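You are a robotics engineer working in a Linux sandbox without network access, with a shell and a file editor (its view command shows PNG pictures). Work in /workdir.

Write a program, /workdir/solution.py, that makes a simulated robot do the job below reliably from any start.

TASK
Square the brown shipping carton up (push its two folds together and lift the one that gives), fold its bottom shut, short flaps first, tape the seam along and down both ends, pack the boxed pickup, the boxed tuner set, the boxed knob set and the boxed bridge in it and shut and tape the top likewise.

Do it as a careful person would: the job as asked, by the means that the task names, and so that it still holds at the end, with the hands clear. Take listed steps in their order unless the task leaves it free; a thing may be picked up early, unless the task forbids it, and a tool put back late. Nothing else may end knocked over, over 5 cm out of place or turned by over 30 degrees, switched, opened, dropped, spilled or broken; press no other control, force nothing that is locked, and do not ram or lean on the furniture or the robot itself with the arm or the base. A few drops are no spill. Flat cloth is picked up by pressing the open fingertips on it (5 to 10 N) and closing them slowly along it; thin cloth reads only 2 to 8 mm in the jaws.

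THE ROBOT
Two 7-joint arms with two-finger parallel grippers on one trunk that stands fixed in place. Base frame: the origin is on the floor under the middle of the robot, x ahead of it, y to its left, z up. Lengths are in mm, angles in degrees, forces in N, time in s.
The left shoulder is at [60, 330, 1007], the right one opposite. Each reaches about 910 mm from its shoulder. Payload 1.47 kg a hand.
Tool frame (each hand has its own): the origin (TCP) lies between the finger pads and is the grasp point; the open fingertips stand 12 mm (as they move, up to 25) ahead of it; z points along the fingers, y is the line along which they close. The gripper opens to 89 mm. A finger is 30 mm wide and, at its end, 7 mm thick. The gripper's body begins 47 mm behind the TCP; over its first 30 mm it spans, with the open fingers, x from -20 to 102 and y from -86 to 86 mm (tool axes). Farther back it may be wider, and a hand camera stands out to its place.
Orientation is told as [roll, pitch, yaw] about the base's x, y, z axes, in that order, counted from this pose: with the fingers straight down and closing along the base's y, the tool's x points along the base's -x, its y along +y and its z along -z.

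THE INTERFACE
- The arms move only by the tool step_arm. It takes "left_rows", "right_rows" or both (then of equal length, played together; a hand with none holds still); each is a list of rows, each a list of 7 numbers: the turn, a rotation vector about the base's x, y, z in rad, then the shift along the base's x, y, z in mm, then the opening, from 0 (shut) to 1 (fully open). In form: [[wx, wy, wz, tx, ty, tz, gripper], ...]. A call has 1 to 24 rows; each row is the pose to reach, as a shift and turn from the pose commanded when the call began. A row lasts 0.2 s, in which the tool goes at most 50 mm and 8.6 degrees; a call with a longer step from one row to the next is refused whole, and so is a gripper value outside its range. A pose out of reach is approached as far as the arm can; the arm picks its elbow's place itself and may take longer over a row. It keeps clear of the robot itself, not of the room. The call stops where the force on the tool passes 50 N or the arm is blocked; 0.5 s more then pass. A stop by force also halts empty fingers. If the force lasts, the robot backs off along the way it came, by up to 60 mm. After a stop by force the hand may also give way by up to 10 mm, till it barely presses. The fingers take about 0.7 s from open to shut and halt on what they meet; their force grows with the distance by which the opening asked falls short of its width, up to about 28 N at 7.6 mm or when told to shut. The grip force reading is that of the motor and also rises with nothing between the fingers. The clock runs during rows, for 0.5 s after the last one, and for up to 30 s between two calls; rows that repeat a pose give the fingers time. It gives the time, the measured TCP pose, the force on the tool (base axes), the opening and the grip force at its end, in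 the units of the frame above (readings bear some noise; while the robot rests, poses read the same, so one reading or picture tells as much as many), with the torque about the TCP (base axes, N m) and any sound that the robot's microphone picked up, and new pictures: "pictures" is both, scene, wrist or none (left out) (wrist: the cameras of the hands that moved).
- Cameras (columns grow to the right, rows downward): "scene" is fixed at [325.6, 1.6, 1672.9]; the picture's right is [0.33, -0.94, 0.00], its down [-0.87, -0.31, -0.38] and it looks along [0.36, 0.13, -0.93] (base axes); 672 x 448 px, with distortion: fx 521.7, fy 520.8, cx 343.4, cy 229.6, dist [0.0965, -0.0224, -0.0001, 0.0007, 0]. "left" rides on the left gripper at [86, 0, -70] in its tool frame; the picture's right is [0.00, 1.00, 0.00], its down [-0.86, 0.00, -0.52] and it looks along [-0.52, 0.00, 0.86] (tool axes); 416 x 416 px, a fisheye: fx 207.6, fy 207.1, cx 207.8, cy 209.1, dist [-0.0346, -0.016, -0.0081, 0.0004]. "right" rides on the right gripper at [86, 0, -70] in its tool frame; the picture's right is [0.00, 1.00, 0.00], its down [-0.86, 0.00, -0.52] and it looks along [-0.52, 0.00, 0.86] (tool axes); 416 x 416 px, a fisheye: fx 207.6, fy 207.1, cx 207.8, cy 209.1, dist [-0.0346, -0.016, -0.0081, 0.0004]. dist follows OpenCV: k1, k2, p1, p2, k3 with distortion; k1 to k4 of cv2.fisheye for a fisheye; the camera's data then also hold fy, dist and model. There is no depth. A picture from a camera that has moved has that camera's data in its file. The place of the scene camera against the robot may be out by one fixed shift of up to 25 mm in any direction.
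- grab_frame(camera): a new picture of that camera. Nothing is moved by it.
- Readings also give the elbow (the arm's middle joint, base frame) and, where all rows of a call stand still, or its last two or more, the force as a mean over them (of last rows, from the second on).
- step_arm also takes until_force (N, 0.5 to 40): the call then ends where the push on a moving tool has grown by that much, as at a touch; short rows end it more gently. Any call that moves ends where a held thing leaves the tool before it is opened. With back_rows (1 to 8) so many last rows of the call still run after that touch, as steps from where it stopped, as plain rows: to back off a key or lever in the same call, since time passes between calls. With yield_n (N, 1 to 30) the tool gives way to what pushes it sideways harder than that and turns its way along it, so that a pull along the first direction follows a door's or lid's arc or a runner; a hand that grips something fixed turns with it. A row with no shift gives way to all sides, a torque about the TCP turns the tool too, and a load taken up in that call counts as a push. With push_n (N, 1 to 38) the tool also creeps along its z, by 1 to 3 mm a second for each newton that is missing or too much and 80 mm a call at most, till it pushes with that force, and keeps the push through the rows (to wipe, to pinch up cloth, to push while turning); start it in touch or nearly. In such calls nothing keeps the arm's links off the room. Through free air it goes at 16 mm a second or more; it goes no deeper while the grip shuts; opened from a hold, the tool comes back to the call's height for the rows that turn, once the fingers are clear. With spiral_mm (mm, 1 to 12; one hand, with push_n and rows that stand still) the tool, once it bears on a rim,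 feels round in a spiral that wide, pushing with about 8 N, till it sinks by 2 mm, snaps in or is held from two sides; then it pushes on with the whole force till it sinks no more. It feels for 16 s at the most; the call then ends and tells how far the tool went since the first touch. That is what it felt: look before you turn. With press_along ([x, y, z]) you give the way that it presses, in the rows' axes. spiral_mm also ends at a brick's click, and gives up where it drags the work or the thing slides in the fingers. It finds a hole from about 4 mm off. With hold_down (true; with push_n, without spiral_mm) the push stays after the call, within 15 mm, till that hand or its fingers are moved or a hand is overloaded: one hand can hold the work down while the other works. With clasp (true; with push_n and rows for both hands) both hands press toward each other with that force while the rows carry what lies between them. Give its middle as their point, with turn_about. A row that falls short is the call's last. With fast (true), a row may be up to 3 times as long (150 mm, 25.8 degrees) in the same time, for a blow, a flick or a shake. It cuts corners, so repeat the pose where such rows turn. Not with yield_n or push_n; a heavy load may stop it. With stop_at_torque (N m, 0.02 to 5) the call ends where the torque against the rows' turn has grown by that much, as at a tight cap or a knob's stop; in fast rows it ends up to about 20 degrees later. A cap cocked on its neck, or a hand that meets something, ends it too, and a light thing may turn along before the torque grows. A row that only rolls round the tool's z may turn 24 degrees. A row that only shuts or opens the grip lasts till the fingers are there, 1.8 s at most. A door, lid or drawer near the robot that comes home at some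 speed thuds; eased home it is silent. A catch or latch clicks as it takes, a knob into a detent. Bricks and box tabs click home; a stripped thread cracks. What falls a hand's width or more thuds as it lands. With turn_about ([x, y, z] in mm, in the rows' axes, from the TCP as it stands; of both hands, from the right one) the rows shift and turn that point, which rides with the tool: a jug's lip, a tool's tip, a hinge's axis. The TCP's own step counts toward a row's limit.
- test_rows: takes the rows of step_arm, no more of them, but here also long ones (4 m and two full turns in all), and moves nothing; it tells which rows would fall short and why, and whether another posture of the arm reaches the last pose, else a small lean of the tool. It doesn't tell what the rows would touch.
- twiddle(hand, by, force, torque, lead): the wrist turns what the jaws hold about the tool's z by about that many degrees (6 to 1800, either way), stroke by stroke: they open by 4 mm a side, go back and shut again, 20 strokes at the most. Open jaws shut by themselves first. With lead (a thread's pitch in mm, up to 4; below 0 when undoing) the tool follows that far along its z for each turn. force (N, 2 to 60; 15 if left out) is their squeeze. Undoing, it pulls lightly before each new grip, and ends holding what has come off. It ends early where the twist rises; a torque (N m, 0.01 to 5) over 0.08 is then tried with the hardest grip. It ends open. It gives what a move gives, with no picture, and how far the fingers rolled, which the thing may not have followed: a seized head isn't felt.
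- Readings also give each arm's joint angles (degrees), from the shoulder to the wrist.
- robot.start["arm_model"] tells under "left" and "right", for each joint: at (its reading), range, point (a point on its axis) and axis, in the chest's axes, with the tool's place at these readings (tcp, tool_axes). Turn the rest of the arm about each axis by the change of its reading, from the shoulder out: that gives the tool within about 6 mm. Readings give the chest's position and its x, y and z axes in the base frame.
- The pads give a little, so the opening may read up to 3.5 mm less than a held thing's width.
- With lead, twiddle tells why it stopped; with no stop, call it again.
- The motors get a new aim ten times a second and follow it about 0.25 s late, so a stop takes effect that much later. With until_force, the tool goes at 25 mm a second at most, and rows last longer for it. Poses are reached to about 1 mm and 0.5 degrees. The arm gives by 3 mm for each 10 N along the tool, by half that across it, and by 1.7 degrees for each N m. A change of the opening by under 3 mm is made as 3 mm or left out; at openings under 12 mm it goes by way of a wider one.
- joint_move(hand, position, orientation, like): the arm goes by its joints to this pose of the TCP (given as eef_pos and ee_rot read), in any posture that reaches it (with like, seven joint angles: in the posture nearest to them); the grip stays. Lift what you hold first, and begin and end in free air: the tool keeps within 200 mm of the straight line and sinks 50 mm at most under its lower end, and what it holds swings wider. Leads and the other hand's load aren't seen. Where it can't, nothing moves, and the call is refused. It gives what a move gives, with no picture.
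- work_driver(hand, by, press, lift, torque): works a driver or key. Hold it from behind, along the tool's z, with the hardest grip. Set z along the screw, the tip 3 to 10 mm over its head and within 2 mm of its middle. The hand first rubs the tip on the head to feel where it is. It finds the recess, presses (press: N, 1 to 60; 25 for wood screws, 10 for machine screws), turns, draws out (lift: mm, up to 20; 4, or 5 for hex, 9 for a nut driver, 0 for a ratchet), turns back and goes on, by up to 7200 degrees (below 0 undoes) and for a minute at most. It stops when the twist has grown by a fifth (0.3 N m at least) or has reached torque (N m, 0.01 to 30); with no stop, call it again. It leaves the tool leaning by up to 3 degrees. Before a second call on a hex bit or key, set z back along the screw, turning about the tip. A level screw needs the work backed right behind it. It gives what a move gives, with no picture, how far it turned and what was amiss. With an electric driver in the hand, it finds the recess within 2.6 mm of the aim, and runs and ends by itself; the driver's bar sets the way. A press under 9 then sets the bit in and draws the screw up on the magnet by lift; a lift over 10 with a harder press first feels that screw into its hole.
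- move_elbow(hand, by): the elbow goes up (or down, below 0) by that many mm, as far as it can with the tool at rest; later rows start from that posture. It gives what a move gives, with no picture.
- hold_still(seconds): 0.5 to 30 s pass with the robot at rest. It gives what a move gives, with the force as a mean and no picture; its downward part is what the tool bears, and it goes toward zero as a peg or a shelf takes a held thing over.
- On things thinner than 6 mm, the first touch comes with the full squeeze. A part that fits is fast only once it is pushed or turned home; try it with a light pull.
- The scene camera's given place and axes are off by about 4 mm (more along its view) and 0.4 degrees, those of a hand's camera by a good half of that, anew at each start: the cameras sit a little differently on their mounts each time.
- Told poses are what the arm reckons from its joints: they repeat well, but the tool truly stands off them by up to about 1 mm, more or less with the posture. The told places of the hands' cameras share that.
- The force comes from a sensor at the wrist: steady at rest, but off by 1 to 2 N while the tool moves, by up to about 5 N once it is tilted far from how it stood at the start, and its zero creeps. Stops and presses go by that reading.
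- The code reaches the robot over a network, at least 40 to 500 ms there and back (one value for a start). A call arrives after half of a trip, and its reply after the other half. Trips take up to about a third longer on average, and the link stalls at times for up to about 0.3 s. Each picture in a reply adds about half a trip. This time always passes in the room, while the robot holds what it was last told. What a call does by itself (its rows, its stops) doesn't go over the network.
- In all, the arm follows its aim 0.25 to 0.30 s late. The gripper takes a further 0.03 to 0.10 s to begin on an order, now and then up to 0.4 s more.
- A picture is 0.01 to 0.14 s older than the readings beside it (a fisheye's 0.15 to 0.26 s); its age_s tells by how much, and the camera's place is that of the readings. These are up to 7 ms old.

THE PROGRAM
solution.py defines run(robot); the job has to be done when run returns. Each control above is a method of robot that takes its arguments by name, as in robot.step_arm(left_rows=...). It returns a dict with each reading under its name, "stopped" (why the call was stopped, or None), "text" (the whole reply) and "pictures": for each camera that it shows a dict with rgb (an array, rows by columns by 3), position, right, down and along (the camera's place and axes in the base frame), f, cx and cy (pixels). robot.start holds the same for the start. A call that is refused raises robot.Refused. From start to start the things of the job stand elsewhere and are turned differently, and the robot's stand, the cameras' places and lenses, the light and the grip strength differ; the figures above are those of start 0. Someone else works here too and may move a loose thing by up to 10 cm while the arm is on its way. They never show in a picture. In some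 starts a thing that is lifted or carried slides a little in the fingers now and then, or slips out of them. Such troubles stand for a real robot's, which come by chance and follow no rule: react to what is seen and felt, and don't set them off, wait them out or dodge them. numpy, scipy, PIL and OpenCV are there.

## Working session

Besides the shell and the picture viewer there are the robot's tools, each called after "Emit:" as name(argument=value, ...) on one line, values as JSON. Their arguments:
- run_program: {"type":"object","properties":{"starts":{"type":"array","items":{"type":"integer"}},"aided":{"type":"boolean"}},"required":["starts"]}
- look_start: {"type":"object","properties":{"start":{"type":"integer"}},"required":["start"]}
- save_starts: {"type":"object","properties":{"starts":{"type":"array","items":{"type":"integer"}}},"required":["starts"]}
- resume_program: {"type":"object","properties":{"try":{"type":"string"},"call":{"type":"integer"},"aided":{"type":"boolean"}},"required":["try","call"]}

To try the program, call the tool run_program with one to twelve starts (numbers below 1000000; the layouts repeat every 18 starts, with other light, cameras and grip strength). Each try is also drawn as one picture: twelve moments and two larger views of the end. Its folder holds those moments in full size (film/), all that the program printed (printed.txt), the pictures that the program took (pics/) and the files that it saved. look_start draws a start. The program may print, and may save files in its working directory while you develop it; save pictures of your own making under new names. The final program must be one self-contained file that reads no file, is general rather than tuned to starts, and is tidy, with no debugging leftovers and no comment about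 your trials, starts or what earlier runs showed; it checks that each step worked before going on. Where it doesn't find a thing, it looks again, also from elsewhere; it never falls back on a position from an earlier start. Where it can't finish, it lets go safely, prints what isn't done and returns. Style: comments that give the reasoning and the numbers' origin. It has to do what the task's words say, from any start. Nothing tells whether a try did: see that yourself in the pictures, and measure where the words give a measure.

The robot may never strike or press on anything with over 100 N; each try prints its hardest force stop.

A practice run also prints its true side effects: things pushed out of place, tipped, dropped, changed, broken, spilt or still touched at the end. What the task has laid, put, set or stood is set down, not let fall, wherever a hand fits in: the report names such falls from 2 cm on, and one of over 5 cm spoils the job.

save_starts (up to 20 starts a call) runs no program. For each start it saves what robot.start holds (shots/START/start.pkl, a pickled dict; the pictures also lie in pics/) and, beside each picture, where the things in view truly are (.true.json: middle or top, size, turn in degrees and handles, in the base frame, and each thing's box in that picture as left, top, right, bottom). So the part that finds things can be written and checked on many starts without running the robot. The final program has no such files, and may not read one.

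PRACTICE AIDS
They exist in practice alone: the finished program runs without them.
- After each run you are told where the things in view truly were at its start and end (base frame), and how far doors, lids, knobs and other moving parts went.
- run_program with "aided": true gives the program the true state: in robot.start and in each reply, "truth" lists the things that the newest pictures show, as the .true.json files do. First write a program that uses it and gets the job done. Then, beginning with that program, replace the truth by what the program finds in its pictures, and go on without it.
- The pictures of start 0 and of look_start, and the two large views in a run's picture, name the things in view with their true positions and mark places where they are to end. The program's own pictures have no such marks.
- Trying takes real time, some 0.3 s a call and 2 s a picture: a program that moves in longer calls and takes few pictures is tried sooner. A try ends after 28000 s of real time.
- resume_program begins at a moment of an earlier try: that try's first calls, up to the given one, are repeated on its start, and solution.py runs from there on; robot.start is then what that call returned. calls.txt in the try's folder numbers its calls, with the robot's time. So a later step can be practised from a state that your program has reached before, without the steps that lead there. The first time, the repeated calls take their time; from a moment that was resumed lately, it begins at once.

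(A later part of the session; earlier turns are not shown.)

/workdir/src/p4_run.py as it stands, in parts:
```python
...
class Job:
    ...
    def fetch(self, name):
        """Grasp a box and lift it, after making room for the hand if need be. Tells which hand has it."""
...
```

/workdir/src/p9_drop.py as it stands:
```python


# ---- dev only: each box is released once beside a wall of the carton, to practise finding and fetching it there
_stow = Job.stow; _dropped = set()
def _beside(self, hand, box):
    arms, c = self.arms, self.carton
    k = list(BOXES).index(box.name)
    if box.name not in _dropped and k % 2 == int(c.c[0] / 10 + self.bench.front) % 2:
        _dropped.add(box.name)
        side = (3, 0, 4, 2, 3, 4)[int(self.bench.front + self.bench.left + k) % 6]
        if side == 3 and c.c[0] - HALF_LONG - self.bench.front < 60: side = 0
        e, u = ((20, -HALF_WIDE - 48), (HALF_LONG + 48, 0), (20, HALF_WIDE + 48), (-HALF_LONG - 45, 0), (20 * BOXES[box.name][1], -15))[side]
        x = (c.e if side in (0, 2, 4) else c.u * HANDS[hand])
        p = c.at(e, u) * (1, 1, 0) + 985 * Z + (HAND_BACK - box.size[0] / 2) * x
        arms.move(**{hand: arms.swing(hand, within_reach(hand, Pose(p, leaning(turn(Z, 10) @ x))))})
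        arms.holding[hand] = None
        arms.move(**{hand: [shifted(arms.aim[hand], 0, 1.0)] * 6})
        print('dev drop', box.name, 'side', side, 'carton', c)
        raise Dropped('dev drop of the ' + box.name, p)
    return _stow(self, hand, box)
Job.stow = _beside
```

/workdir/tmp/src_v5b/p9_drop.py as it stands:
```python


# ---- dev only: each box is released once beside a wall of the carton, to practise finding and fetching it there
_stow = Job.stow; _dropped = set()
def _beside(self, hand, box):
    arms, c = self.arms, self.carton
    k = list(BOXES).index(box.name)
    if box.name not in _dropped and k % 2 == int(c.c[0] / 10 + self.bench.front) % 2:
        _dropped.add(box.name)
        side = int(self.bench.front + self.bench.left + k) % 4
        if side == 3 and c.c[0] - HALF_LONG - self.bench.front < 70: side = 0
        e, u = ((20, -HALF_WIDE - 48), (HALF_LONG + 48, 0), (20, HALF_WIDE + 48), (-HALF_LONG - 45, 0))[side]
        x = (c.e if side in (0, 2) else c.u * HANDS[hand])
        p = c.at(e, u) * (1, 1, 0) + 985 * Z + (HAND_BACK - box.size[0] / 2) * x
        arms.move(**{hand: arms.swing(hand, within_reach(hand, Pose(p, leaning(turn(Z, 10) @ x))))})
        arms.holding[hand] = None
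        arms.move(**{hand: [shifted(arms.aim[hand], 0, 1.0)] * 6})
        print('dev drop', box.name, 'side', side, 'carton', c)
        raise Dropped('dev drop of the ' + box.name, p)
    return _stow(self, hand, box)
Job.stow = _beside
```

View /workdir/tmp/a.png

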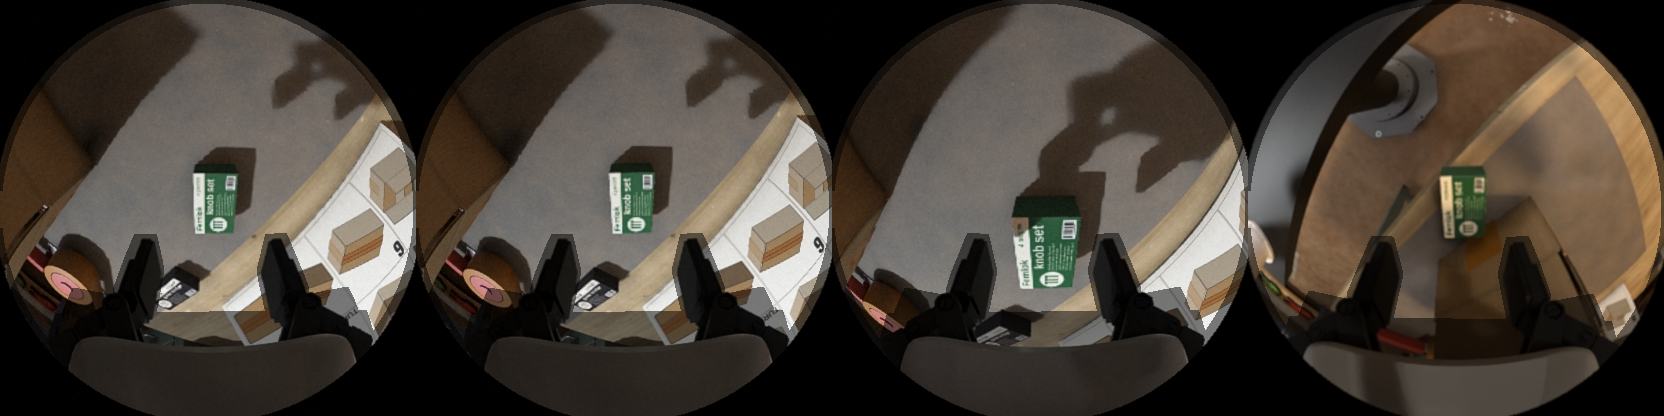

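```bash
cd /workdir && sed -i 's/side = (3, 0, 4, 2, 3, 4)/side = (3, 0, 1, 2, 3, 1)/' src/p9_drop.py && ./mka.sh src/p9_dev.py src/p9_drop.py
```

```text
built
```

Emit:
run_program(starts=[267,271,272,273,274,275,276,277], aided=true)

```text
start 267: the program ran to its end; ended at 972 s after 470 calls; force stops 0; side effects: none; picture: runs/093_start267/film.png
truly, at the start (base frame, mm): boxed pickup middle [587.0, 227.0, 758.0], turned -99.0 degrees; brown shipping carton inside top [528.0, 37.0, 818.0], turned -96.0 degrees; boxed tuner set middle [713.0, 159.0, 757.0], turned 161.0 degrees; boxed knob set middle [758.0, -66.0, 755.0], turned 126.0 degrees; boxed bridge middle [754.0, -226.0, 754.0], turned 87.0 degrees; brown shipping carton back bottom flap middle [468.0, -107.0, 751.0], turned to 0.0 degrees (shut 90.0, open 0.0); brown shipping carton back wall middle [556.0, -117.0, 751.0], turned to 178.0 degrees (shut 90.0, open 0.0); red tape gun middle [550.0, -334.0, 769.0], turned -5.0 degrees; brown shipping carton left bottom flap middle [491.0, 71.0, 748.0], turned to 0.0 degrees (shut 90.0, open 0.0); brown shipping carton back top flap middle [644.0, -127.0, 751.0], turned to 0.0 degrees (shut 90.0, open 0.0); brown shipping carton front bottom flap middle [484.0, 42.0, 742.0], turned to 0.0 degrees (shut 90.0, open 0.0); brown shipping carton left wall middle [576.0, 62.0, 748.0], turned to 2.0 degrees (shut 90.0, open 0.0); brown shipping carton front top flap middle [661.0, 22.0, 742.0], turned to 0.0 degrees (shut 90.0, open 0.0); wound copper coil middle [605.0, 400.0, 746.0], turned -90.0 degrees; brown shipping carton left top flap middle [660.0, 52.0, 748.0], turned to 0.0 degrees (shut 90.0, open 0.0)
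truly, at the end (base frame, mm): brown shipping carton middle [509.0, 145.0, 792.0], turned -7.0 degrees; brown shipping carton right top flap middle [571.0, 59.0, 839.0], turned to 90.0 degrees (shut 90.0, open 0.0); brown shipping carton back top flap middle [502.0, 30.0, 843.0], turned to 90.2 degrees (shut 90.0, open 0.0); brown shipping carton right wall middle [609.0, 56.0, 792.0], turned to 87.6 degrees (shut 90.0, open 0.0); brown shipping carton left top flap middle [435.0, 78.0, 839.0], turned to 90.0 degrees (shut 90.0, open 0.0); brown shipping carton left wall middle [397.0, 81.0, 792.0], turned to 87.6 degrees (shut 90.0, open 0.0); brown shipping carton front top flap middle [505.0, 107.0, 843.0], turned to 90.3 degrees (shut 90.0, open 0.0); brown shipping carton back wall middle [497.0, -8.0, 792.0], turned to 92.4 degrees (shut 90.0, open 0.0); carton leaflet middle [935.0, -7.0, 873.0], turned -84.0 degrees; red tape gun middle [549.0, -334.0, 769.0], turned -4.0 degrees
truly, parts that move: brown shipping carton back bottom flap turns from 90 (shut) to 0 (open) degrees: 0 at the start, -1 to 90.3 on the way, 90 at the end; brown shipping carton back wall turns from 90 (shut) to 0 (open) degrees: 178 at the start, 45 to 178 on the way, 92.4 at the end; brown shipping carton left bottom flap turns from 90 (shut) to 0 (open) degrees: 0 at the start, 0 to 123.9 on the way, 89.7 at the end; brown shipping carton back top flap turns from 90 (shut) to 0 (open) degrees: 0 at the start, -1.4 to 90.3 on the way, 90.2 at the end; brown shipping carton front bottom flap turns from 90 (shut) to 0 (open) degrees: 0 at the start, -1.5 to 90.3 on the way, 90 at the end; brown shipping carton left wall turns from 90 (shut) to 0 (open) degrees: 2 at the start, 2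 to 135 on the way, 87.6 at the end; brown shipping carton front top flap turns from 90 (shut) to 0 (open) degrees: 0 at the start, -1.4 to 90.3 on the way, 90.3 at the end; brown shipping carton left top flap turns from 90 (shut) to 0 (open) degrees: 0 at the start, 0 to 109.4 on the way, 90 at the end
[340] Trying to pack the pickup: the pickup is no longer where it was.
[360] dev drop pickup side 1 carton (500, 29) turned -5
[377] Trying to pack the pickup: dev drop of the pickup.
[476] dev drop tuner set side 2 carton (428, 202) turned -17
[496] Trying to pack the tuner set: dev drop of the tuner set.
[624] dev drop knob set side 0 carton (436, 8) turned -18
[644] Trying to pack the knob set: dev drop of the knob set.

start 271: the program ran to its end; ended at 898 s after 453 calls; force stops 0; side effects: none; picture: runs/093_start271/film.png
truly, at the start (base frame, mm): boxed pickup middle [736.0, 195.0, 758.0], turned -135.0 degrees; brown shipping carton inside top [492.0, 23.0, 818.0], turned -114.0 degrees; boxed tuner set middle [604.0, 268.0, 757.0], turned -77.0 degrees; boxed knob set middle [732.0, 52.0, 755.0], turned 118.0 degrees; boxed bridge middle [710.0, -127.0, 754.0], turned -95.0 degrees; brown shipping carton back wall middle [471.0, -132.0, 751.0], turned to 178.0 degrees (shut 90.0, open 0.0); brown shipping carton back bottom flap middle [390.0, -95.0, 751.0], turned to 0.0 degrees (shut 90.0, open 0.0); brown shipping carton back top flap middle [552.0, -168.0, 751.0], turned to 0.0 degrees (shut 90.0, open 0.0); red tape gun middle [578.0, -278.0, 769.0], turned 1.0 degrees; brown shipping carton front bottom flap middle [452.0, 42.0, 742.0], turned to 0.0 degrees (shut 90.0, open 0.0); brown shipping carton left wall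 middle [545.0, 32.0, 748.0], turned to 2.0 degrees (shut 90.0, open 0.0); brown shipping carton front top flap middle [614.0, -32.0, 742.0], turned to 0.0 degrees (shut 90.0, open 0.0); brown shipping carton left bottom flap middle [468.0, 67.0, 748.0], turned to 0.0 degrees (shut 90.0, open 0.0); brown shipping carton left top flap middle [622.0, -3.0, 748.0], turned to 0.0 degrees (shut 90.0, open 0.0); wound copper coil middle [605.0, 450.0, 746.0], turned -90.0 degrees
truly, at the end (base frame, mm): brown shipping carton middle [508.0, 148.0, 792.0], turned -6.0 degrees; brown shipping carton right top flap middle [570.0, 63.0, 839.0], turned to 90.0 degrees (shut 90.0, open 0.0); brown shipping carton back top flap middle [500.0, 33.0, 843.0], turned to 90.0 degrees (shut 90.0, open 0.0); brown shipping carton right wall middle [608.0, 60.0, 792.0], turned to 88.3 degrees (shut 90.0, open 0.0); brown shipping carton left top flap middle [434.0, 80.0, 839.0], turned to 90.0 degrees (shut 90.0, open 0.0); brown shipping carton left wall middle [396.0, 83.0, 792.0], turned to 88.3 degrees (shut 90.0, open 0.0); brown shipping carton front top flap middle [504.0, 110.0, 843.0], turned to 90.3 degrees (shut 90.0, open 0.0); brown shipping carton back wall middle [496.0, -5.0, 792.0], turned to 91.7 degrees (shut 90.0, open 0.0); red tape gun middle [579.0, -277.0, 769.0], turned 2.0 degrees; carton leaflet middle [940.0, -26.0, 873.0], turned -86.0 degrees
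truly, parts that move: brown shipping carton back wall turns from 90 (shut) to 0 (open) degrees: 178 at the start, 45 to 178 on the way, 91.7 at the end; brown shipping carton back bottom flap turns from 90 (shut) to 0 (open) degrees: 0 at the start, -0.9 to 90.2 on the way, 90 at the end; brown shipping carton back top flap turns from 90 (shut) to 0 (open) degrees: 0 at the start, -0.8 to 90.1 on the way, 90 at the end; brown shipping carton front bottom flap turns from 90 (shut) to 0 (open) degrees: 0 at the start, -1.9 to 90.3 on the way, 90 at the end; brown shipping carton left wall turns from 90 (shut) to 0 (open) degrees: 2 at the start, 2 to 135 on the way, 88.3 at the end; brown shipping carton front top flap turns from 90 (shut) to 0 (open) degrees: 0 at the start, 0 to 90.3 on the way, 90.3 at the end; brown shipping carton left bottom flap turns from 90 (shut) to 0 (open) degrees: 0 at the start, 0 to 126.4 on the way, 89.7 at the end; brown shipping carton left top flap turns from 90 (shut) to 0 (open) degrees: 0 at the start, 0 to 107.5 on the way, 90 at the end
[323] dev drop pickup side 1 carton (500, 38) turned -5
[344] Trying to pack the pickup: dev drop of the pickup.
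[443] Trying to pack the tuner set: the tuner set is no longer where it was.
[549] dev drop knob set side 0 carton (434, 197) turned -17
[569] Trying to pack the knob set: dev drop of the knob set.

start 272: the program ran to its end; ended at 784 s after 311 calls; force stops 0; side effects: boxed pickup was let fall 2 cm into its place; picture: runs/093_start272/film.png
truly, at the start (base frame, mm): brown shipping carton middle [476.0, -118.0, 742.0], turned -82.0 degrees; boxed pickup middle [536.0, 107.0, 758.0], turned -160.0 degrees; brown shipping carton inside top [432.0, -124.0, 818.0], turned -82.0 degrees; boxed tuner set middle [686.0, 133.0, 757.0], turned -130.0 degrees; boxed knob set middle [726.0, -194.0, 755.0], turned 38.0 degrees; boxed bridge middle [756.0, -336.0, 754.0], turned -128.0 degrees; brown shipping carton back bottom flap middle [409.0, -279.0, 751.0], turned to 0.0 degrees (shut 90.0, open 0.0); brown shipping carton back wall middle [497.0, -266.0, 751.0], turned to 178.0 degrees (shut 90.0, open 0.0); brown shipping carton left wall middle [472.0, -88.0, 748.0], turned to 2.0 degrees (shut 90.0, open 0.0); brown shipping carton left top flap middle [556.0, -76.0, 748.0], turned to 0.0 degrees (shut 90.0, open 0.0); red tape gun middle [528.0, -424.0, 769.0], turned -8.0 degrees; brown shipping carton left bottom flap middle [388.0, -100.0, 748.0], turned to 0.0 degrees (shut 90.0, open 0.0); brown shipping carton front bottom flap middle [388.0, -130.0, 742.0], turned to 0.0 degrees (shut 90.0, open 0.0); brown shipping carton back top flap middle [585.0, -254.0, 751.0], turned to 0.0 degrees (shut 90.0, open 0.0); brown shipping carton front top flap middle [564.0, -106.0, 742.0], turned to 0.0 degrees (shut 90.0, open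 0.0); wound copper coil middle [605.0, 300.0, 746.0], turned -90.0 degrees
truly, at the end (base frame, mm): brown shipping carton middle [530.0, -2.0, 792.0], turned -1.0 degrees; boxed pickup middle [626.0, -36.0, 935.0], turned 98.0 degrees; brown shipping carton inside top [529.0, -79.0, 748.0], turned -1.0 degrees; boxed tuner set middle [686.0, 133.0, 757.0], turned -130.0 degrees; boxed knob set middle [726.0, -194.0, 755.0], turned 38.0 degrees; boxed bridge middle [756.0, -336.0, 754.0], turned -128.0 degrees; brown shipping carton left top flap middle [425.0, -77.0, 877.0], turned to 0.0 degrees (shut 90.0, open 0.0); brown shipping carton back top flap middle [532.0, -156.0, 881.0], turned to 0.4 degrees (shut 90.0, open 0.0); brown shipping carton left wall middle [425.0, -77.0, 792.0], turned to 88.1 degrees (shut 90.0, open 0.0); brown shipping carton front top flap middle [530.0, -3.0, 881.0], turned to 0.8 degrees (shut 90.0, open 0.0); brown shipping carton back wall middle [532.0, -156.0, 792.0], turned to 91.9 degrees (shut 90.0, open 0.0); brown shipping carton right top flap middle [638.0, -81.0, 877.0], turned to 1.0 degrees (shut 90.0, open 0.0); brown shipping carton left bottom flap middle [463.0, -77.0, 746.0], turned to 89.9 degrees (shut 90.0, open 0.0); brown shipping carton back bottom flap middle [533.0, -118.0, 742.0], turned to 90.2 degrees (shut 90.0, open 0.0); brown shipping carton front bottom flap middle [530.0, -40.0, 742.0], turned to 90.3 degrees (shut 90.0, open 0.0); brown shipping carton right wall middle [638.0, -81.0, 792.0], turned to 88.1 degrees (shut 90.0, open 0.0)
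truly, parts that move: brown shipping carton back bottom flap turns from 90 (shut) to 0 (open) degrees: 0 at the start, -1.3 to 90.3 on the way, 90.2 at the end; brown shipping carton back wall turns from 90 (shut) to 0 (open) degrees: 178 at the start, 45 to 178 on the way, 91.9 at the end; brown shipping carton left wall turns from 90 (shut) to 0 (open) degrees: 2 at the start, 2 to 135 on the way, 88.1 at the end; brown shipping carton left top flap turns from 90 (shut) to 0 (open) degrees: 0 at the start, 0 to 0 on the way, 0 at the end; brown shipping carton left bottom flap turns from 90 (shut) to 0 (open) degrees: 0 at the start, 0 to 122.7 on the way, 89.9 at the end; brown shipping carton front bottom flap turns from 90 (shut) to 0 (open) degrees: 0 at the start, -1.6 to 90.3 on the way, 90.3 at the end; brown shipping carton back top flap turns from 90 (shut) to 0 (open) degrees: 0 at the start, -0.4 to 1.8 on the way, 0.4 at the end; brown shipping carton front top flap turns from 90 (shut) to 0 (open) degrees: 0 at the start, 0 to 2.3 on the way, 0.8 at the end
[313] dev drop pickup side 1 carton (531, -78) turned -1
[376] Trying to pack the pickup: dev drop of the pickup.
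[427] Trying to pack the pickup: not to be seen: pickup.
[480] Trying to pack the pickup: not to be seen: pickup.
[526] Trying to pack the pickup: not to be seen: pickup.
[576] Trying to pack the pickup: not to be seen: pickup.
[625] Trying to pack the pickup: not to be seen: pickup.
[673] Trying to pack the pickup: not to be seen: pickup.
[728] Trying to pack the pickup: not to be seen: pickup.
[784] Stopped: eight tries to pack the pickup failed. Not done: pack the pickup; pack the tuner set; pack the knob set; pack the bridge; fold the short top flaps; fold the long top flaps; tape the top; put the gun back.

start 273: the program ran to its end; ended at 723 s after 384 calls; force stops 0; side effects: none; picture: runs/093_start273/film.png
truly, at the start (base frame, mm): brown shipping carton middle [409.0, 157.0, 742.0], turned -102.0 degrees; boxed pickup middle [625.0, 247.0, 758.0], turned -153.0 degrees; brown shipping carton inside top [365.0, 166.0, 818.0], turned -102.0 degrees; boxed tuner set middle [688.0, 113.0, 757.0], turned 88.0 degrees; boxed knob set middle [555.0, -66.0, 755.0], turned 111.0 degrees; boxed bridge middle [694.0, -188.0, 754.0], turned -118.0 degrees; brown shipping carton back top flap middle [466.0, -7.0, 751.0], turned to 0.0 degrees (shut 90.0, open 0.0); brown shipping carton back wall middle [379.0, 11.0, 751.0], turned to 178.0 degrees (shut 90.0, open 0.0); red tape gun middle [396.0, -257.0, 769.0], turned -4.0 degrees; brown shipping carton front top flap middle [496.0, 139.0, 742.0], turned to 0.0 degrees (shut 90.0, open 0.0); flat ceramic magnet middle [555.0, 450.0, 743.0], turned -90.0 degrees; wound copper coil middle [505.0, 450.0, 746.0], turned -90.0 degrees; brown shipping carton back bottom flap middle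 [292.0, 29.0, 751.0], turned to 0.0 degrees (shut 90.0, open 0.0); brown shipping carton left top flap middle [498.0, 170.0, 748.0], turned to 0.0 degrees (shut 90.0, open 0.0); steel pole piece middle [711.0, 402.0, 756.0], turned -90.0 degrees; steel pole piece middle [711.0, 434.0, 756.0], turned -90.0 degrees
truly, at the end (base frame, mm): brown shipping carton middle [509.0, 146.0, 792.0], turned -6.0 degrees; brown shipping carton right top flap middle [571.0, 61.0, 839.0], turned to 89.8 degrees (shut 90.0, open 0.0); brown shipping carton back top flap middle [501.0, 31.0, 843.0], turned to 90.0 degrees (shut 90.0, open 0.0); brown shipping carton right wall middle [609.0, 58.0, 792.0], turned to 88.3 degrees (shut 90.0, open 0.0); brown shipping carton left top flap middle [434.0, 78.0, 839.0], turned to 89.8 degrees (shut 90.0, open 0.0); brown shipping carton left wall middle [396.0, 81.0, 792.0], turned to 88.3 degrees (shut 90.0, open 0.0); brown shipping carton front top flap middle [505.0, 108.0, 843.0], turned to 90.1 degrees (shut 90.0, open 0.0); brown shipping carton back wall middle [497.0, -7.0, 792.0], turned to 91.7 degrees (shut 90.0, open 0.0); carton leaflet middle [853.0, 94.0, 873.0], turned -90.0 degrees; red tape gun middle [399.0, -256.0, 769.0], turned -4.0 degrees
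truly, parts that move: brown shipping carton back top flap turns from 90 (shut) to 0 (open) degrees: 0 at the start, -0.9 to 90.1 on the way, 90 at the end; brown shipping carton back wall turns from 90 (shut) to 0 (open) degrees: 178 at the start, 45 to 178 on the way, 91.7 at the end; brown shipping carton front top flap turns from 90 (shut) to 0 (open) degrees: 0 at the start, -0.7 to 90.1 on the way, 90.1 at the end; brown shipping carton back bottom flap turns from 90 (shut) to 0 (open) degrees: 0 at the start, -0.5 to 90.3 on the way, 90 at the end; brown shipping carton left top flap turns from 90 (shut) to 0 (open) degrees: 0 at the start, 0 to 107.9 on the way, 89.8 at the end; brown shipping carton left wall turns from 90 (shut) to 0 (open) degrees: 2 at the start, 2 to 135 on the way, 88.3 at the end; brown shipping carton left bottom flap turns from 90 (shut) to 0 (open) degrees: 0 at the start, 0 to 124.8 on the way, 89.7 at the end; brown shipping carton front bottom flap turns from 90 (shut) to 0 (open) degrees: 0 at the start, -1.5 to 90.3 on the way, 90 at the end
[282] dev drop pickup side 1 carton (420, 120) turned 0
[299] Trying to pack the pickup: dev drop of the pickup.
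[392] Trying to pack the tuner set: the tuner set is no longer where it was.

start 274: the program ran to its end; ended at 726 s after 382 calls; force stops 0; side effects: none; picture: runs/093_start274/film.png
truly, at the start (base frame, mm): boxed pickup middle [758.0, 165.0, 758.0], turned -164.0 degrees; brown shipping carton inside top [613.0, 30.0, 818.0], turned 98.0 degrees; boxed tuner set middle [781.0, -78.0, 757.0], turned -122.0 degrees; boxed knob set middle [564.0, -168.0, 755.0], turned 90.0 degrees; boxed bridge middle [670.0, -233.0, 754.0], turned -12.0 degrees; brown shipping carton back top flap middle [460.0, 159.0, 751.0], turned to 0.0 degrees (shut 90.0, open 0.0); brown shipping carton back wall middle [548.0, 172.0, 751.0], turned to 178.0 degrees (shut 90.0, open 0.0); brown shipping carton front top flap middle [481.0, 11.0, 742.0], turned to 0.0 degrees (shut 90.0, open 0.0); brown shipping carton left top flap middle [489.0, -19.0, 748.0], turned to 0.0 degrees (shut 90.0, open 0.0); brown shipping carton back bottom flap middle [636.0, 184.0, 751.0], turned to 0.0 degrees (shut 90.0, open 0.0); brown shipping carton left wall middle [573.0, -6.0, 748.0], turned to 2.0 degrees (shut 90.0, open 0.0); brown shipping carton front bottom flap middle [657.0, 36.0, 742.0], turned to 0.0 degrees (shut 90.0, open 0.0); brown shipping carton left bottom flap middle [657.0, 6.0, 748.0], turned to 0.0 degrees (shut 90.0, open 0.0); red tape gun middle [585.0, -388.0, 769.0], turned -4.0 degrees; wound copper coil middle [655.0, 350.0, 746.0], turned -90.0 degrees; flat ceramic magnet middle [705.0, 350.0, 743.0], turned -90.0 degrees
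truly, at the end (base frame, mm): brown shipping carton middle [495.0, -41.0, 792.0], turned 175.0 degrees; brown shipping carton left top flap middle [569.0, 30.0, 839.0], turned to 89.7 degrees (shut 90.0, open 0.0); brown shipping carton front top flap middle [498.0, -3.0, 843.0], turned to 89.9 degrees (shut 90.0, open 0.0); brown shipping carton right top flap middle [433.0, 42.0, 839.0], turned to 89.7 degrees (shut 90.0, open 0.0); brown shipping carton left wall middle [607.0, 27.0, 792.0], turned to 89.6 degrees (shut 90.0, open 0.0); brown shipping carton right wall middle [394.0, 45.0, 792.0], turned to 89.6 degrees (shut 90.0, open 0.0); brown shipping carton back top flap middle [504.0, 75.0, 843.0], turned to 90.0 degrees (shut 90.0, open 0.0); brown shipping carton back wall middle [507.0, 113.0, 792.0], turned to 90.4 degrees (shut 90.0, open 0.0); carton leaflet middle [965.0, -81.0, 873.0], turned -84.0 degrees; red tape gun middle [585.0, -389.0, 769.0], turned -5.0 degrees; wound copper coil middle [655.0, 350.0, 746.0], turned -90.0 degrees
truly, parts that move: brown shipping carton back top flap turns from 90 (shut) to 0 (open) degrees: 0 at the start, -1.1 to 90 on the way, 90 at the end; brown shipping carton back wall turns from 90 (shut) to 0 (open) degrees: 178 at the start, 45 to 178 on the way, 90.4 at the end; brown shipping carton front top flap turns from 90 (shut) to 0 (open) degrees: 0 at the start, -1.4 to 90 on the way, 89.9 at the end; brown shipping carton left top flap turns from 90 (shut) to 0 (open) degrees: 0 at the start, 0 to 110.4 on the way, 89.7 at the end; brown shipping carton back bottom flap turns from 90 (shut) to 0 (open) degrees: 0 at the start, -0.1 to 90.3 on the way, 90 at the end; brown shipping carton left wall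 turns from 90 (shut) to 0 (open) degrees: 2 at the start, 2 to 135 on the way, 89.6 at the end; brown shipping carton front bottom flap turns from 90 (shut) to 0 (open) degrees: 0 at the start, -0.2 to 90.2 on the way, 90 at the end; brown shipping carton left bottom flap turns from 90 (shut) to 0 (open) degrees: 0 at the start, 0 to 118.3 on the way, 89.7 at the end
[434] dev drop knob set side 0 carton (500, 36) turned -6
[451] Trying to pack the knob set: dev drop of the knob set.

start 275: the program ran to its end; ended at 1069 s after 473 calls; force stops 0; side effects: order bridge was dropped, not set down; boxed bridge was let fall 18 cm into its place; picture: runs/093_start275/film.png
truly, at the start (base frame, mm): boxed pickup middle [675.0, 105.0, 758.0], turned 0.0 degrees; brown shipping carton inside top [528.0, -72.0, 818.0], turned -86.0 degrees; boxed tuner set middle [840.0, -34.0, 757.0], turned -145.0 degrees; boxed knob set middle [819.0, -161.0, 755.0], turned -90.0 degrees; boxed bridge middle [805.0, -281.0, 754.0], turned -61.0 degrees; brown shipping carton left bottom flap middle [486.0, -45.0, 748.0], turned to 0.0 degrees (shut 90.0, open 0.0); brown shipping carton back wall middle [584.0, -219.0, 751.0], turned to 178.0 degrees (shut 90.0, open 0.0); brown shipping carton back bottom flap middle [495.0, -225.0, 751.0], turned to 0.0 degrees (shut 90.0, open 0.0); brown shipping carton left wall middle [570.0, -39.0, 748.0], turned to 2.0 degrees (shut 90.0, open 0.0); red tape gun middle [659.0, -426.0, 769.0], turned -3.0 degrees; brown shipping carton front bottom flap middle [484.0, -76.0, 742.0], turned to 0.0 degrees (shut 90.0, open 0.0); brown shipping carton back top flap middle [672.0, -212.0, 751.0], turned to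 0.0 degrees (shut 90.0, open 0.0); brown shipping carton left top flap middle [655.0, -33.0, 748.0], turned to 0.0 degrees (shut 90.0, open 0.0); brown shipping carton front top flap middle [661.0, -63.0, 742.0], turned to 0.0 degrees (shut 90.0, open 0.0); wound copper coil middle [705.0, 300.0, 746.0], turned -90.0 degrees; flat ceramic magnet middle [755.0, 300.0, 743.0], turned -90.0 degrees
truly, at the end (base frame, mm): brown shipping carton middle [564.0, 26.0, 792.0], turned -7.0 degrees; boxed pickup middle [502.0, -49.0, 765.0], turned 7.0 degrees; brown shipping carton inside top [555.0, -51.0, 748.0], turned -7.0 degrees; boxed tuner set middle [611.0, -58.0, 764.0], turned 173.0 degrees; boxed knob set middle [619.0, -57.0, 796.0], turned 173.0 degrees; boxed bridge middle [699.0, -59.0, 764.0], turned 85.0 degrees; brown shipping carton back top flap middle [549.0, -127.0, 881.0], turned to -0.1 degrees (shut 90.0, open 0.0); brown shipping carton front top flap middle [564.0, 26.0, 881.0], turned to -0.3 degrees (shut 90.0, open 0.0); brown shipping carton right top flap middle [662.0, -64.0, 877.0], turned to 1.5 degrees (shut 90.0, open 0.0); brown shipping carton left top flap middle [451.0, -38.0, 877.0], turned to 0.0 degrees (shut 90.0, open 0.0); brown shipping carton back wall middle [549.0, -127.0, 792.0], turned to 91.8 degrees (shut 90.0, open 0.0); brown shipping carton right wall middle [663.0, -64.0, 792.0], turned to 88.2 degrees (shut 90.0, open 0.0); brown shipping carton left wall middle [451.0, -38.0, 792.0], turned to 88.2 degrees (shut 90.0, open 0.0); brown shipping carton back bottom flap middle [554.0, -89.0, 742.0], turned to 90.2 degrees (shut 90.0, open 0.0); brown shipping carton front bottom flap middle [559.0, -12.0, 742.0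], turned to 90.2 degrees (shut 90.0, open 0.0); brown shipping carton right bottom flap middle [625.0, -61.0, 746.0], turned to 89.9 degrees (shut 90.0, open 0.0)
truly, parts that move: brown shipping carton left bottom flap turns from 90 (shut) to 0 (open) degrees: 0 at the start, 0 to 123.3 on the way, 89.9 at the end; brown shipping carton back wall turns from 90 (shut) to 0 (open) degrees: 178 at the start, 45 to 178 on the way, 91.8 at the end; brown shipping carton back bottom flap turns from 90 (shut) to 0 (open) degrees: 0 at the start, -0.6 to 90.3 on the way, 90.2 at the end; brown shipping carton left wall turns from 90 (shut) to 0 (open) degrees: 2 at the start, 2 to 135 on the way, 88.2 at the end; brown shipping carton front bottom flap turns from 90 (shut) to 0 (open) degrees: 0 at the start, -1 to 90.3 on the way, 90.2 at the end; brown shipping carton back top flap turns from 90 (shut) to 0 (open) degrees: 0 at the start, -0.8 to 1.6 on the way, -0.1 at the end; brown shipping carton left top flap turns from 90 (shut) to 0 (open) degrees: 0 at the start, 0 to 0 on the way, 0 at the end; brown shipping carton front top flap turns from 90 (shut) to 0 (open) degrees: 0 at the start, -0.3 to 2.9 on the way, -0.3 at the end
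[328] Trying to pack the pickup: the pickup left the left hand.
[481] dev drop tuner set side 2 carton (552, -52) turned -7
[501] Trying to pack the tuner set: dev drop of the tuner set.
[711] dev drop bridge side 1 carton (556, -51) turned -7
[773] Trying to pack the bridge: dev drop of the bridge.
[813] Trying to pack the bridge: not to be seen: bridge.
[856] Trying to pack the bridge: not to be seen: bridge.
[900] Trying to pack the bridge: not to be seen: bridge.
[941] Trying to pack the bridge: not to be seen: bridge.
[956] Trying to pack the bridge: no hand gets at it.
[1014] Trying to pack the bridge: not to be seen: bridge.
[1051] Trying to pack the bridge: not to be seen: bridge.
[1068] Stopped: eight tries to pack the bridge failed. Not done: pack the bridge; fold the short top flaps; fold the long top flaps; tape the top; put the gun back.

start 276: the program ran to its end; ended at 973 s after 529 calls; force stops 0; side effects: none; picture: runs/093_start276/film.png
truly, at the start (base frame, mm): boxed pickup middle [739.0, 90.0, 758.0], turned -115.0 degrees; brown shipping carton inside top [494.0, -46.0, 818.0], turned -94.0 degrees; boxed tuner set middle [725.0, -37.0, 757.0], turned 146.0 degrees; boxed knob set middle [533.0, 135.0, 755.0], turned 20.0 degrees; boxed bridge middle [752.0, -172.0, 754.0], turned 93.0 degrees; brown shipping carton back bottom flap middle [439.0, -192.0, 751.0], turned to 0.0 degrees (shut 90.0, open 0.0); brown shipping carton back wall middle [527.0, -199.0, 751.0], turned to 178.0 degrees (shut 90.0, open 0.0); brown shipping carton front bottom flap middle [450.0, -43.0, 742.0], turned to 0.0 degrees (shut 90.0, open 0.0); brown shipping carton left bottom flap middle [456.0, -13.0, 748.0], turned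 to 0.0 degrees (shut 90.0, open 0.0); brown shipping carton back top flap middle [616.0, -206.0, 751.0], turned to 0.0 degrees (shut 90.0, open 0.0); brown shipping carton left wall middle [541.0, -19.0, 748.0], turned to 2.0 degrees (shut 90.0, open 0.0); red tape gun middle [518.0, -377.0, 769.0], turned 5.0 degrees; brown shipping carton front top flap middle [627.0, -56.0, 742.0], turned to 0.0 degrees (shut 90.0, open 0.0); brown shipping carton left top flap middle [626.0, -26.0, 748.0], turned to 0.0 degrees (shut 90.0, open 0.0); wound copper coil middle [605.0, 350.0, 746.0], turned -90.0 degrees; flat ceramic magnet middle [655.0, 350.0, 743.0], turned -90.0 degrees
truly, at the end (base frame, mm): brown shipping carton middle [509.0, 146.0, 792.0], turned -6.0 degrees; brown shipping carton right top flap middle [571.0, 61.0, 839.0], turned to 89.8 degrees (shut 90.0, open 0.0); brown shipping carton back top flap middle [501.0, 31.0, 843.0], turned to 90.1 degrees (shut 90.0, open 0.0); brown shipping carton right wall middle [609.0, 58.0, 792.0], turned to 88.3 degrees (shut 90.0, open 0.0); brown shipping carton left top flap middle [435.0, 78.0, 839.0], turned to 89.8 degrees (shut 90.0, open 0.0); brown shipping carton left wall middle [397.0, 81.0, 792.0], turned to 88.3 degrees (shut 90.0, open 0.0); brown shipping carton front top flap middle [505.0, 108.0, 843.0], turned to 90.2 degrees (shut 90.0, open 0.0); brown shipping carton back wall middle [496.0, -7.0, 792.0], turned to 91.7 degrees (shut 90.0, open 0.0); carton leaflet middle [935.0, -130.0, 873.0], turned -85.0 degrees; red tape gun middle [519.0, -377.0, 769.0], turned 6.0 degrees; steel pole piece middle [811.0, 302.0, 756.0], turned -90.0 degrees; wound copper coil middle [605.0, 350.0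, 746.0], turned -90.0 degrees; flat ceramic magnet middle [655.0, 350.0, 743.0], turned -90.0 degrees; steel pole piece middle [843.0, 302.0, 756.0], turned -90.0 degrees; steel pole piece middle [811.0, 334.0, 756.0], turned -90.0 degrees
truly, parts that move: brown shipping carton back bottom flap turns from 90 (shut) to 0 (open) degrees: 0 at the start, -1.4 to 90.3 on the way, 90 at the end; brown shipping carton back wall turns from 90 (shut) to 0 (open) degrees: 178 at the start, 45 to 178 on the way, 91.7 at the end; brown shipping carton front bottom flap turns from 90 (shut) to 0 (open) degrees: 0 at the start, -2 to 90.3 on the way, 90 at the end; brown shipping carton left bottom flap turns from 90 (shut) to 0 (open) degrees: 0 at the start, 0 to 124.9 on the way, 89.7 at the end; brown shipping carton back top flap turns from 90 (shut) to 0 (open) degrees: 0 at the start, -1.1 to 90.2 on the way, 90.1 at the end; brown shipping carton left wall turns from 90 (shut) to 0 (open) degrees: 2 at the start, 2 to 135 on the way, 88.3 at the end; brown shipping carton front top flap turns from 90 (shut) to 0 (open) degrees: 0 at the start, -1.3 to 90.2 on the way, 90.2 at the end; brown shipping carton left top flap turns from 90 (shut) to 0 (open) degrees: 0 at the start, 0 to 108.5 on the way, 89.8 at the end
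[336] Trying to pack the pickup: the pickup is no longer where it was.
[445] dev drop tuner set side 2 carton (483, -19) turned -12
[461] Trying to pack the tuner set: dev drop of the tuner set.
[508] Trying to pack the tuner set: the tuner set is no longer where it was.
[574] dev drop knob set side 0 carton (437, -163) turned -18
[592] Trying to pack the knob set: dev drop of the knob set.
[610] Trying to pack the knob set: the right hand fell short of its pose.

start 277: the program ran to its end; ended at 936 s after 465 calls; force stops 0; side effects: none; picture: runs/093_start277/film.png
truly, at the start (base frame, mm): boxed pickup middle [728.0, 149.0, 758.0], turned 144.0 degrees; brown shipping carton inside top [545.0, -64.0, 818.0], turned -119.0 degrees; boxed tuner set middle [787.0, -5.0, 757.0], turned 30.0 degrees; boxed knob set middle [779.0, -137.0, 755.0], turned 73.0 degrees; boxed bridge middle [783.0, -263.0, 754.0], turned 0.0 degrees; brown shipping carton back bottom flap middle [434.0, -174.0, 751.0], turned to 0.0 degrees (shut 90.0, open 0.0); brown shipping carton left bottom flap middle [524.0, -18.0, 748.0], turned to 0.0 degrees (shut 90.0, open 0.0); brown shipping carton back wall middle [512.0, -217.0, 751.0], turned to 178.0 degrees (shut 90.0, open 0.0); brown shipping carton front bottom flap middle [506.0, -42.0, 742.0], turned to 0.0 degrees (shut 90.0, open 0.0); brown shipping carton back top flap middle [589.0, -260.0, 751.0], turned to 0.0 degrees (shut 90.0, open 0.0); brown shipping carton left wall middle [599.0, -59.0, 748.0], turned to 2.0 degrees (shut 90.0, open 0.0); wound copper coil middle [655.0, 350.0, 746.0], turned -90.0 degrees; flat ceramic magnet middle [705.0, 350.0, 743.0], turned -90.0 degrees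; brown shipping carton front top flap middle [662.0, -128.0, 742.0], turned to 0.0 degrees (shut 90.0, open 0.0)
truly, at the end (base frame, mm): brown shipping carton middle [509.0, 145.0, 792.0], turned -6.0 degrees; brown shipping carton right top flap middle [572.0, 60.0, 839.0], turned to 90.0 degrees (shut 90.0, open 0.0); brown shipping carton back top flap middle [502.0, 30.0, 843.0], turned to 90.2 degrees (shut 90.0, open 0.0); brown shipping carton left top flap middle [436.0, 78.0, 839.0], turned to 90.0 degrees (shut 90.0, open 0.0); brown shipping carton right wall middle [610.0, 57.0, 792.0], turned to 87.7 degrees (shut 90.0, open 0.0); brown shipping carton left wall middle [398.0, 81.0, 792.0], turned to 87.7 degrees (shut 90.0, open 0.0); brown shipping carton front top flap middle [505.0, 107.0, 843.0], turned to 90.3 degrees (shut 90.0, open 0.0); brown shipping carton back wall middle [498.0, -8.0, 792.0], turned to 92.3 degrees (shut 90.0, open 0.0); carton leaflet middle [972.0, -55.0, 873.0], turned -90.0 degrees; wound copper coil middle [655.0, 350.0, 746.0], turned -90.0 degrees; red tape gun middle [665.0, -391.0, 769.0], turned 5.0 degrees; flat ceramic magnet middle [705.0, 350.0, 743.0], turned -90.0 degrees; steel pole piece middle [861.0, 302.0, 756.0], turned -90.0 degrees
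truly, parts that move: brown shipping carton back bottom flap turns from 90 (shut) to 0 (open) degrees: 0 at the start, -1.1 to 90.3 on the way, 90 at the end; brown shipping carton left bottom flap turns from 90 (shut) to 0 (open) degrees: 0 at the start, 0 to 123 on the way, 89.7 at the end; brown shipping carton back wall turns from 90 (shut) to 0 (open) degrees: 178 at the start, 45 to 178 on the way, 92.3 at the end; brown shipping carton front bottom flap turns from 90 (shut) to 0 (open) degrees: 0 at the start, -1.5 to 90.3 on the way, 90 at the end; brown shipping carton back top flap turns from 90 (shut) to 0 (open) degrees: 0 at the start, -1.4 to 90.3 on the way, 90.2 at the end; brown shipping carton left wall turns from 90 (shut) to 0 (open) degrees: 2 at the start, 2 to 135 on the way, 87.7 at the end; brown shipping carton front top flap turns from 90 (shut) to 0 (open) degrees: 0 at the start, -1.5 to 90.3 on the way, 90.3 at the end; brown shipping carton left top flap turns from 90 (shut) to 0 (open) degrees: 0 at the start, 0 to 109.6 on the way, 90 at the end
[336] dev drop pickup side 1 carton (501, 39) turned -6
[352] Trying to pack the pickup: dev drop of the pickup.
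[507] Trying to pack the tuner set: the tuner set is no longer where it was.
```

```bash
cd /workdir && for f in runs/093_start*/dev.txt; do grep -B3 "no longer" $f | grep "box" | tail -n 6 | sed "s/^/${f:14:3} /; s/_ach.//; s/pack.fetch.//" | cut -c1-130; done; echo; grep "bridge" runs/093_start275/dev.txt | awk '$1>935 && $1<960' | cut -c1-140; awk '$1>590 && $1<612' runs/093_start276/moves.txt | sed 's/ F [-0-9. ]* w/ w/g' | cut -c1-150
```

```text
267 340 approach.spot box pickup (531, 216) turned -96 [0.78, 0.78, 0.6] err -0.8 +0.2 -0.6 t0.6
271 441 approach.spot box tuner set (606, 270) turned -77 [0.86, 0.86, 0.86] err -1.2 +2.1 +0.2 t0.5
271 443 approach.spot box tuner set (617, 218) turned -79 [0.86, 0.85, 0.65] err -2.5 +2.0 -0.8 t0.5
273 390 approach.spot box tuner set (686, 113) turned 87 [0.82, 0.82, 0.82] err -0.3 +1.8 -1.0 t0.5
273 392 approach.spot box tuner set (692, 158) turned 87 [0.83, 0.83, 0.67] err -12.9 +1.7 -0.4 t0.4
276 327 spot box pickup (728, 116) turned -115 [0.75, 0.75, 0.6] err -3.2 +1.1 -2.7 t0.7
276 334 approach.spot box pickup (729, 113) turned -113 [0.74, 0.74, 0.74] err -1.1 +2.5 -0.9 t0.6
276 336 approach.spot box pickup (755, 159) turned -112 [0.68, 0.59, 0.54] err -1.1 +2.1 +0.1 t0.6
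276 508 approach.spot box tuner set (540, 71) turned 167 [0.84, 0.84, 0.77] err +0.0 -2.0 -0.5 t1.4
277 495 spot box tuner set (720, 80) turned 27 [0.8, 0.8, 0.64] err +2.0 +1.2 -0.4 t0.6
277 504 approach.spot box tuner set (720, 80) turned 26 [0.81, 0.81, 0.81] err +1.9 +1.0 -0.8 t0.5
277 507 approach.spot box tuner set (798, 116) turned 28 [0.77, 0.76, 0.64] err +2.5 +1.5 +1.1 t0.4

941 _ach.survey.spot box bridge None [0.58, 0.57, 0.56] true (699, -59) turned 85 t1.8
941 _ach.survey.spot box bridge None [0.54, 0.5, 0.49] true (699, -59) turned 85 t2.2
949 _ach.survey.spot box bridge None [0.52, 0.48, 0.46] true (699, -59) turned 85 t1.3
949 _ach.survey.spot box bridge None [0.52, 0.48, 0.46] true (699, -59) turned 85 t1.2
956 _ach.survey.spot box bridge (643, -490) turned -1 [0.67, 0.5, 0.49] err -434.1 +18.7 -86.2 t2.1
592.4 go:1871 |l 542 161 1060 w89/0 q 39 6 -21 94 3 79 107 |r 542 -239 1060 w89/0 q 3 2 8 99 -0 79 101  
597.2 go:1871 |l 548 234 1060 w89/0 q 34 4 -24 98 2 79 100 |r 549 -167 1059 w89/0 q 8 8 12 93 -2 80 110  
603.2 park:2126 |l 452 75 1022 w89/0 q 40 -5 -16 115 20 68 89  
606.5 fetch:2143 |r 393 -284 1000 w0/22 q 2 -53 6 164 8 38 130  
607.8 approach:1952 |r 394 -283 890 w0/23 q 5 -38 7 176 12 11 128  
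609.8 approach:1952 |r 393 -283 832 w0/23 q 12 -19 1 178 14 -10 126  
611.9 fetch:2149 |r 390 -282 827 w0/23 q 13 -17 1 179 15 -12 126  
```

```bash
cd /workdir; ls; wc -l src/*.py; cat mka.sh
```

```text
__pycache__
arms_gap.py
cam.py
dry.py
dry2.sh
ev.py
ik.py
kin.py
last.sh
lay.py
mk.sh
mka.sh
montage.py
mv.sh
pics
plan.py
py
reach.py
runs
shots
solution.py
src
src_old
start0
sub.py
tab.py
tmp
views.py
    17 src/e1.py
    18 src/e2.py
    15 src/e3.py
    20 src/e4.py
    24 src/e5.py
    15 src/e6.py
    10 src/e7.py
    19 src/e8.py
    29 src/f1.py
    26 src/f2.py
    21 src/f3.py
    39 src/f4.py
    39 src/f5.py
    20 src/f6.py
    14 src/f7.py
    16 src/g1.py
    21 src/g2.py
    21 src/g3.py
    10 src/g4.py
    22 src/g5.py
    17 src/g6.py
    15 src/g7.py
    34 src/g8.py
    20 src/h1.py
    31 src/i1.py
    19 src/i2.py
   426 src/p0_head.py
    99 src/p1_truth.py
   196 src/p1a_fit.py
   309 src/p1b_find.py
   255 src/p2_plan.py
   583 src/p3_steps.py
   447 src/p4_run.py
    89 src/p9_dev.py
    21 src/p9_drop.py
    20 src/p9_res.py
    19 src/x1.py
     6 src/x2.py
    44 src/x3.py
    13 src/x4.py
    29 src/x5.py
   136 src/xlib.py
  3244 total
#!/bin/bash
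cd /workdir; ./mk.sh src/p0_head.py src/p1a_fit.py src/p1b_find.py src/p2_plan.py src/p3_steps.py src/p4_run.py "$@"
```

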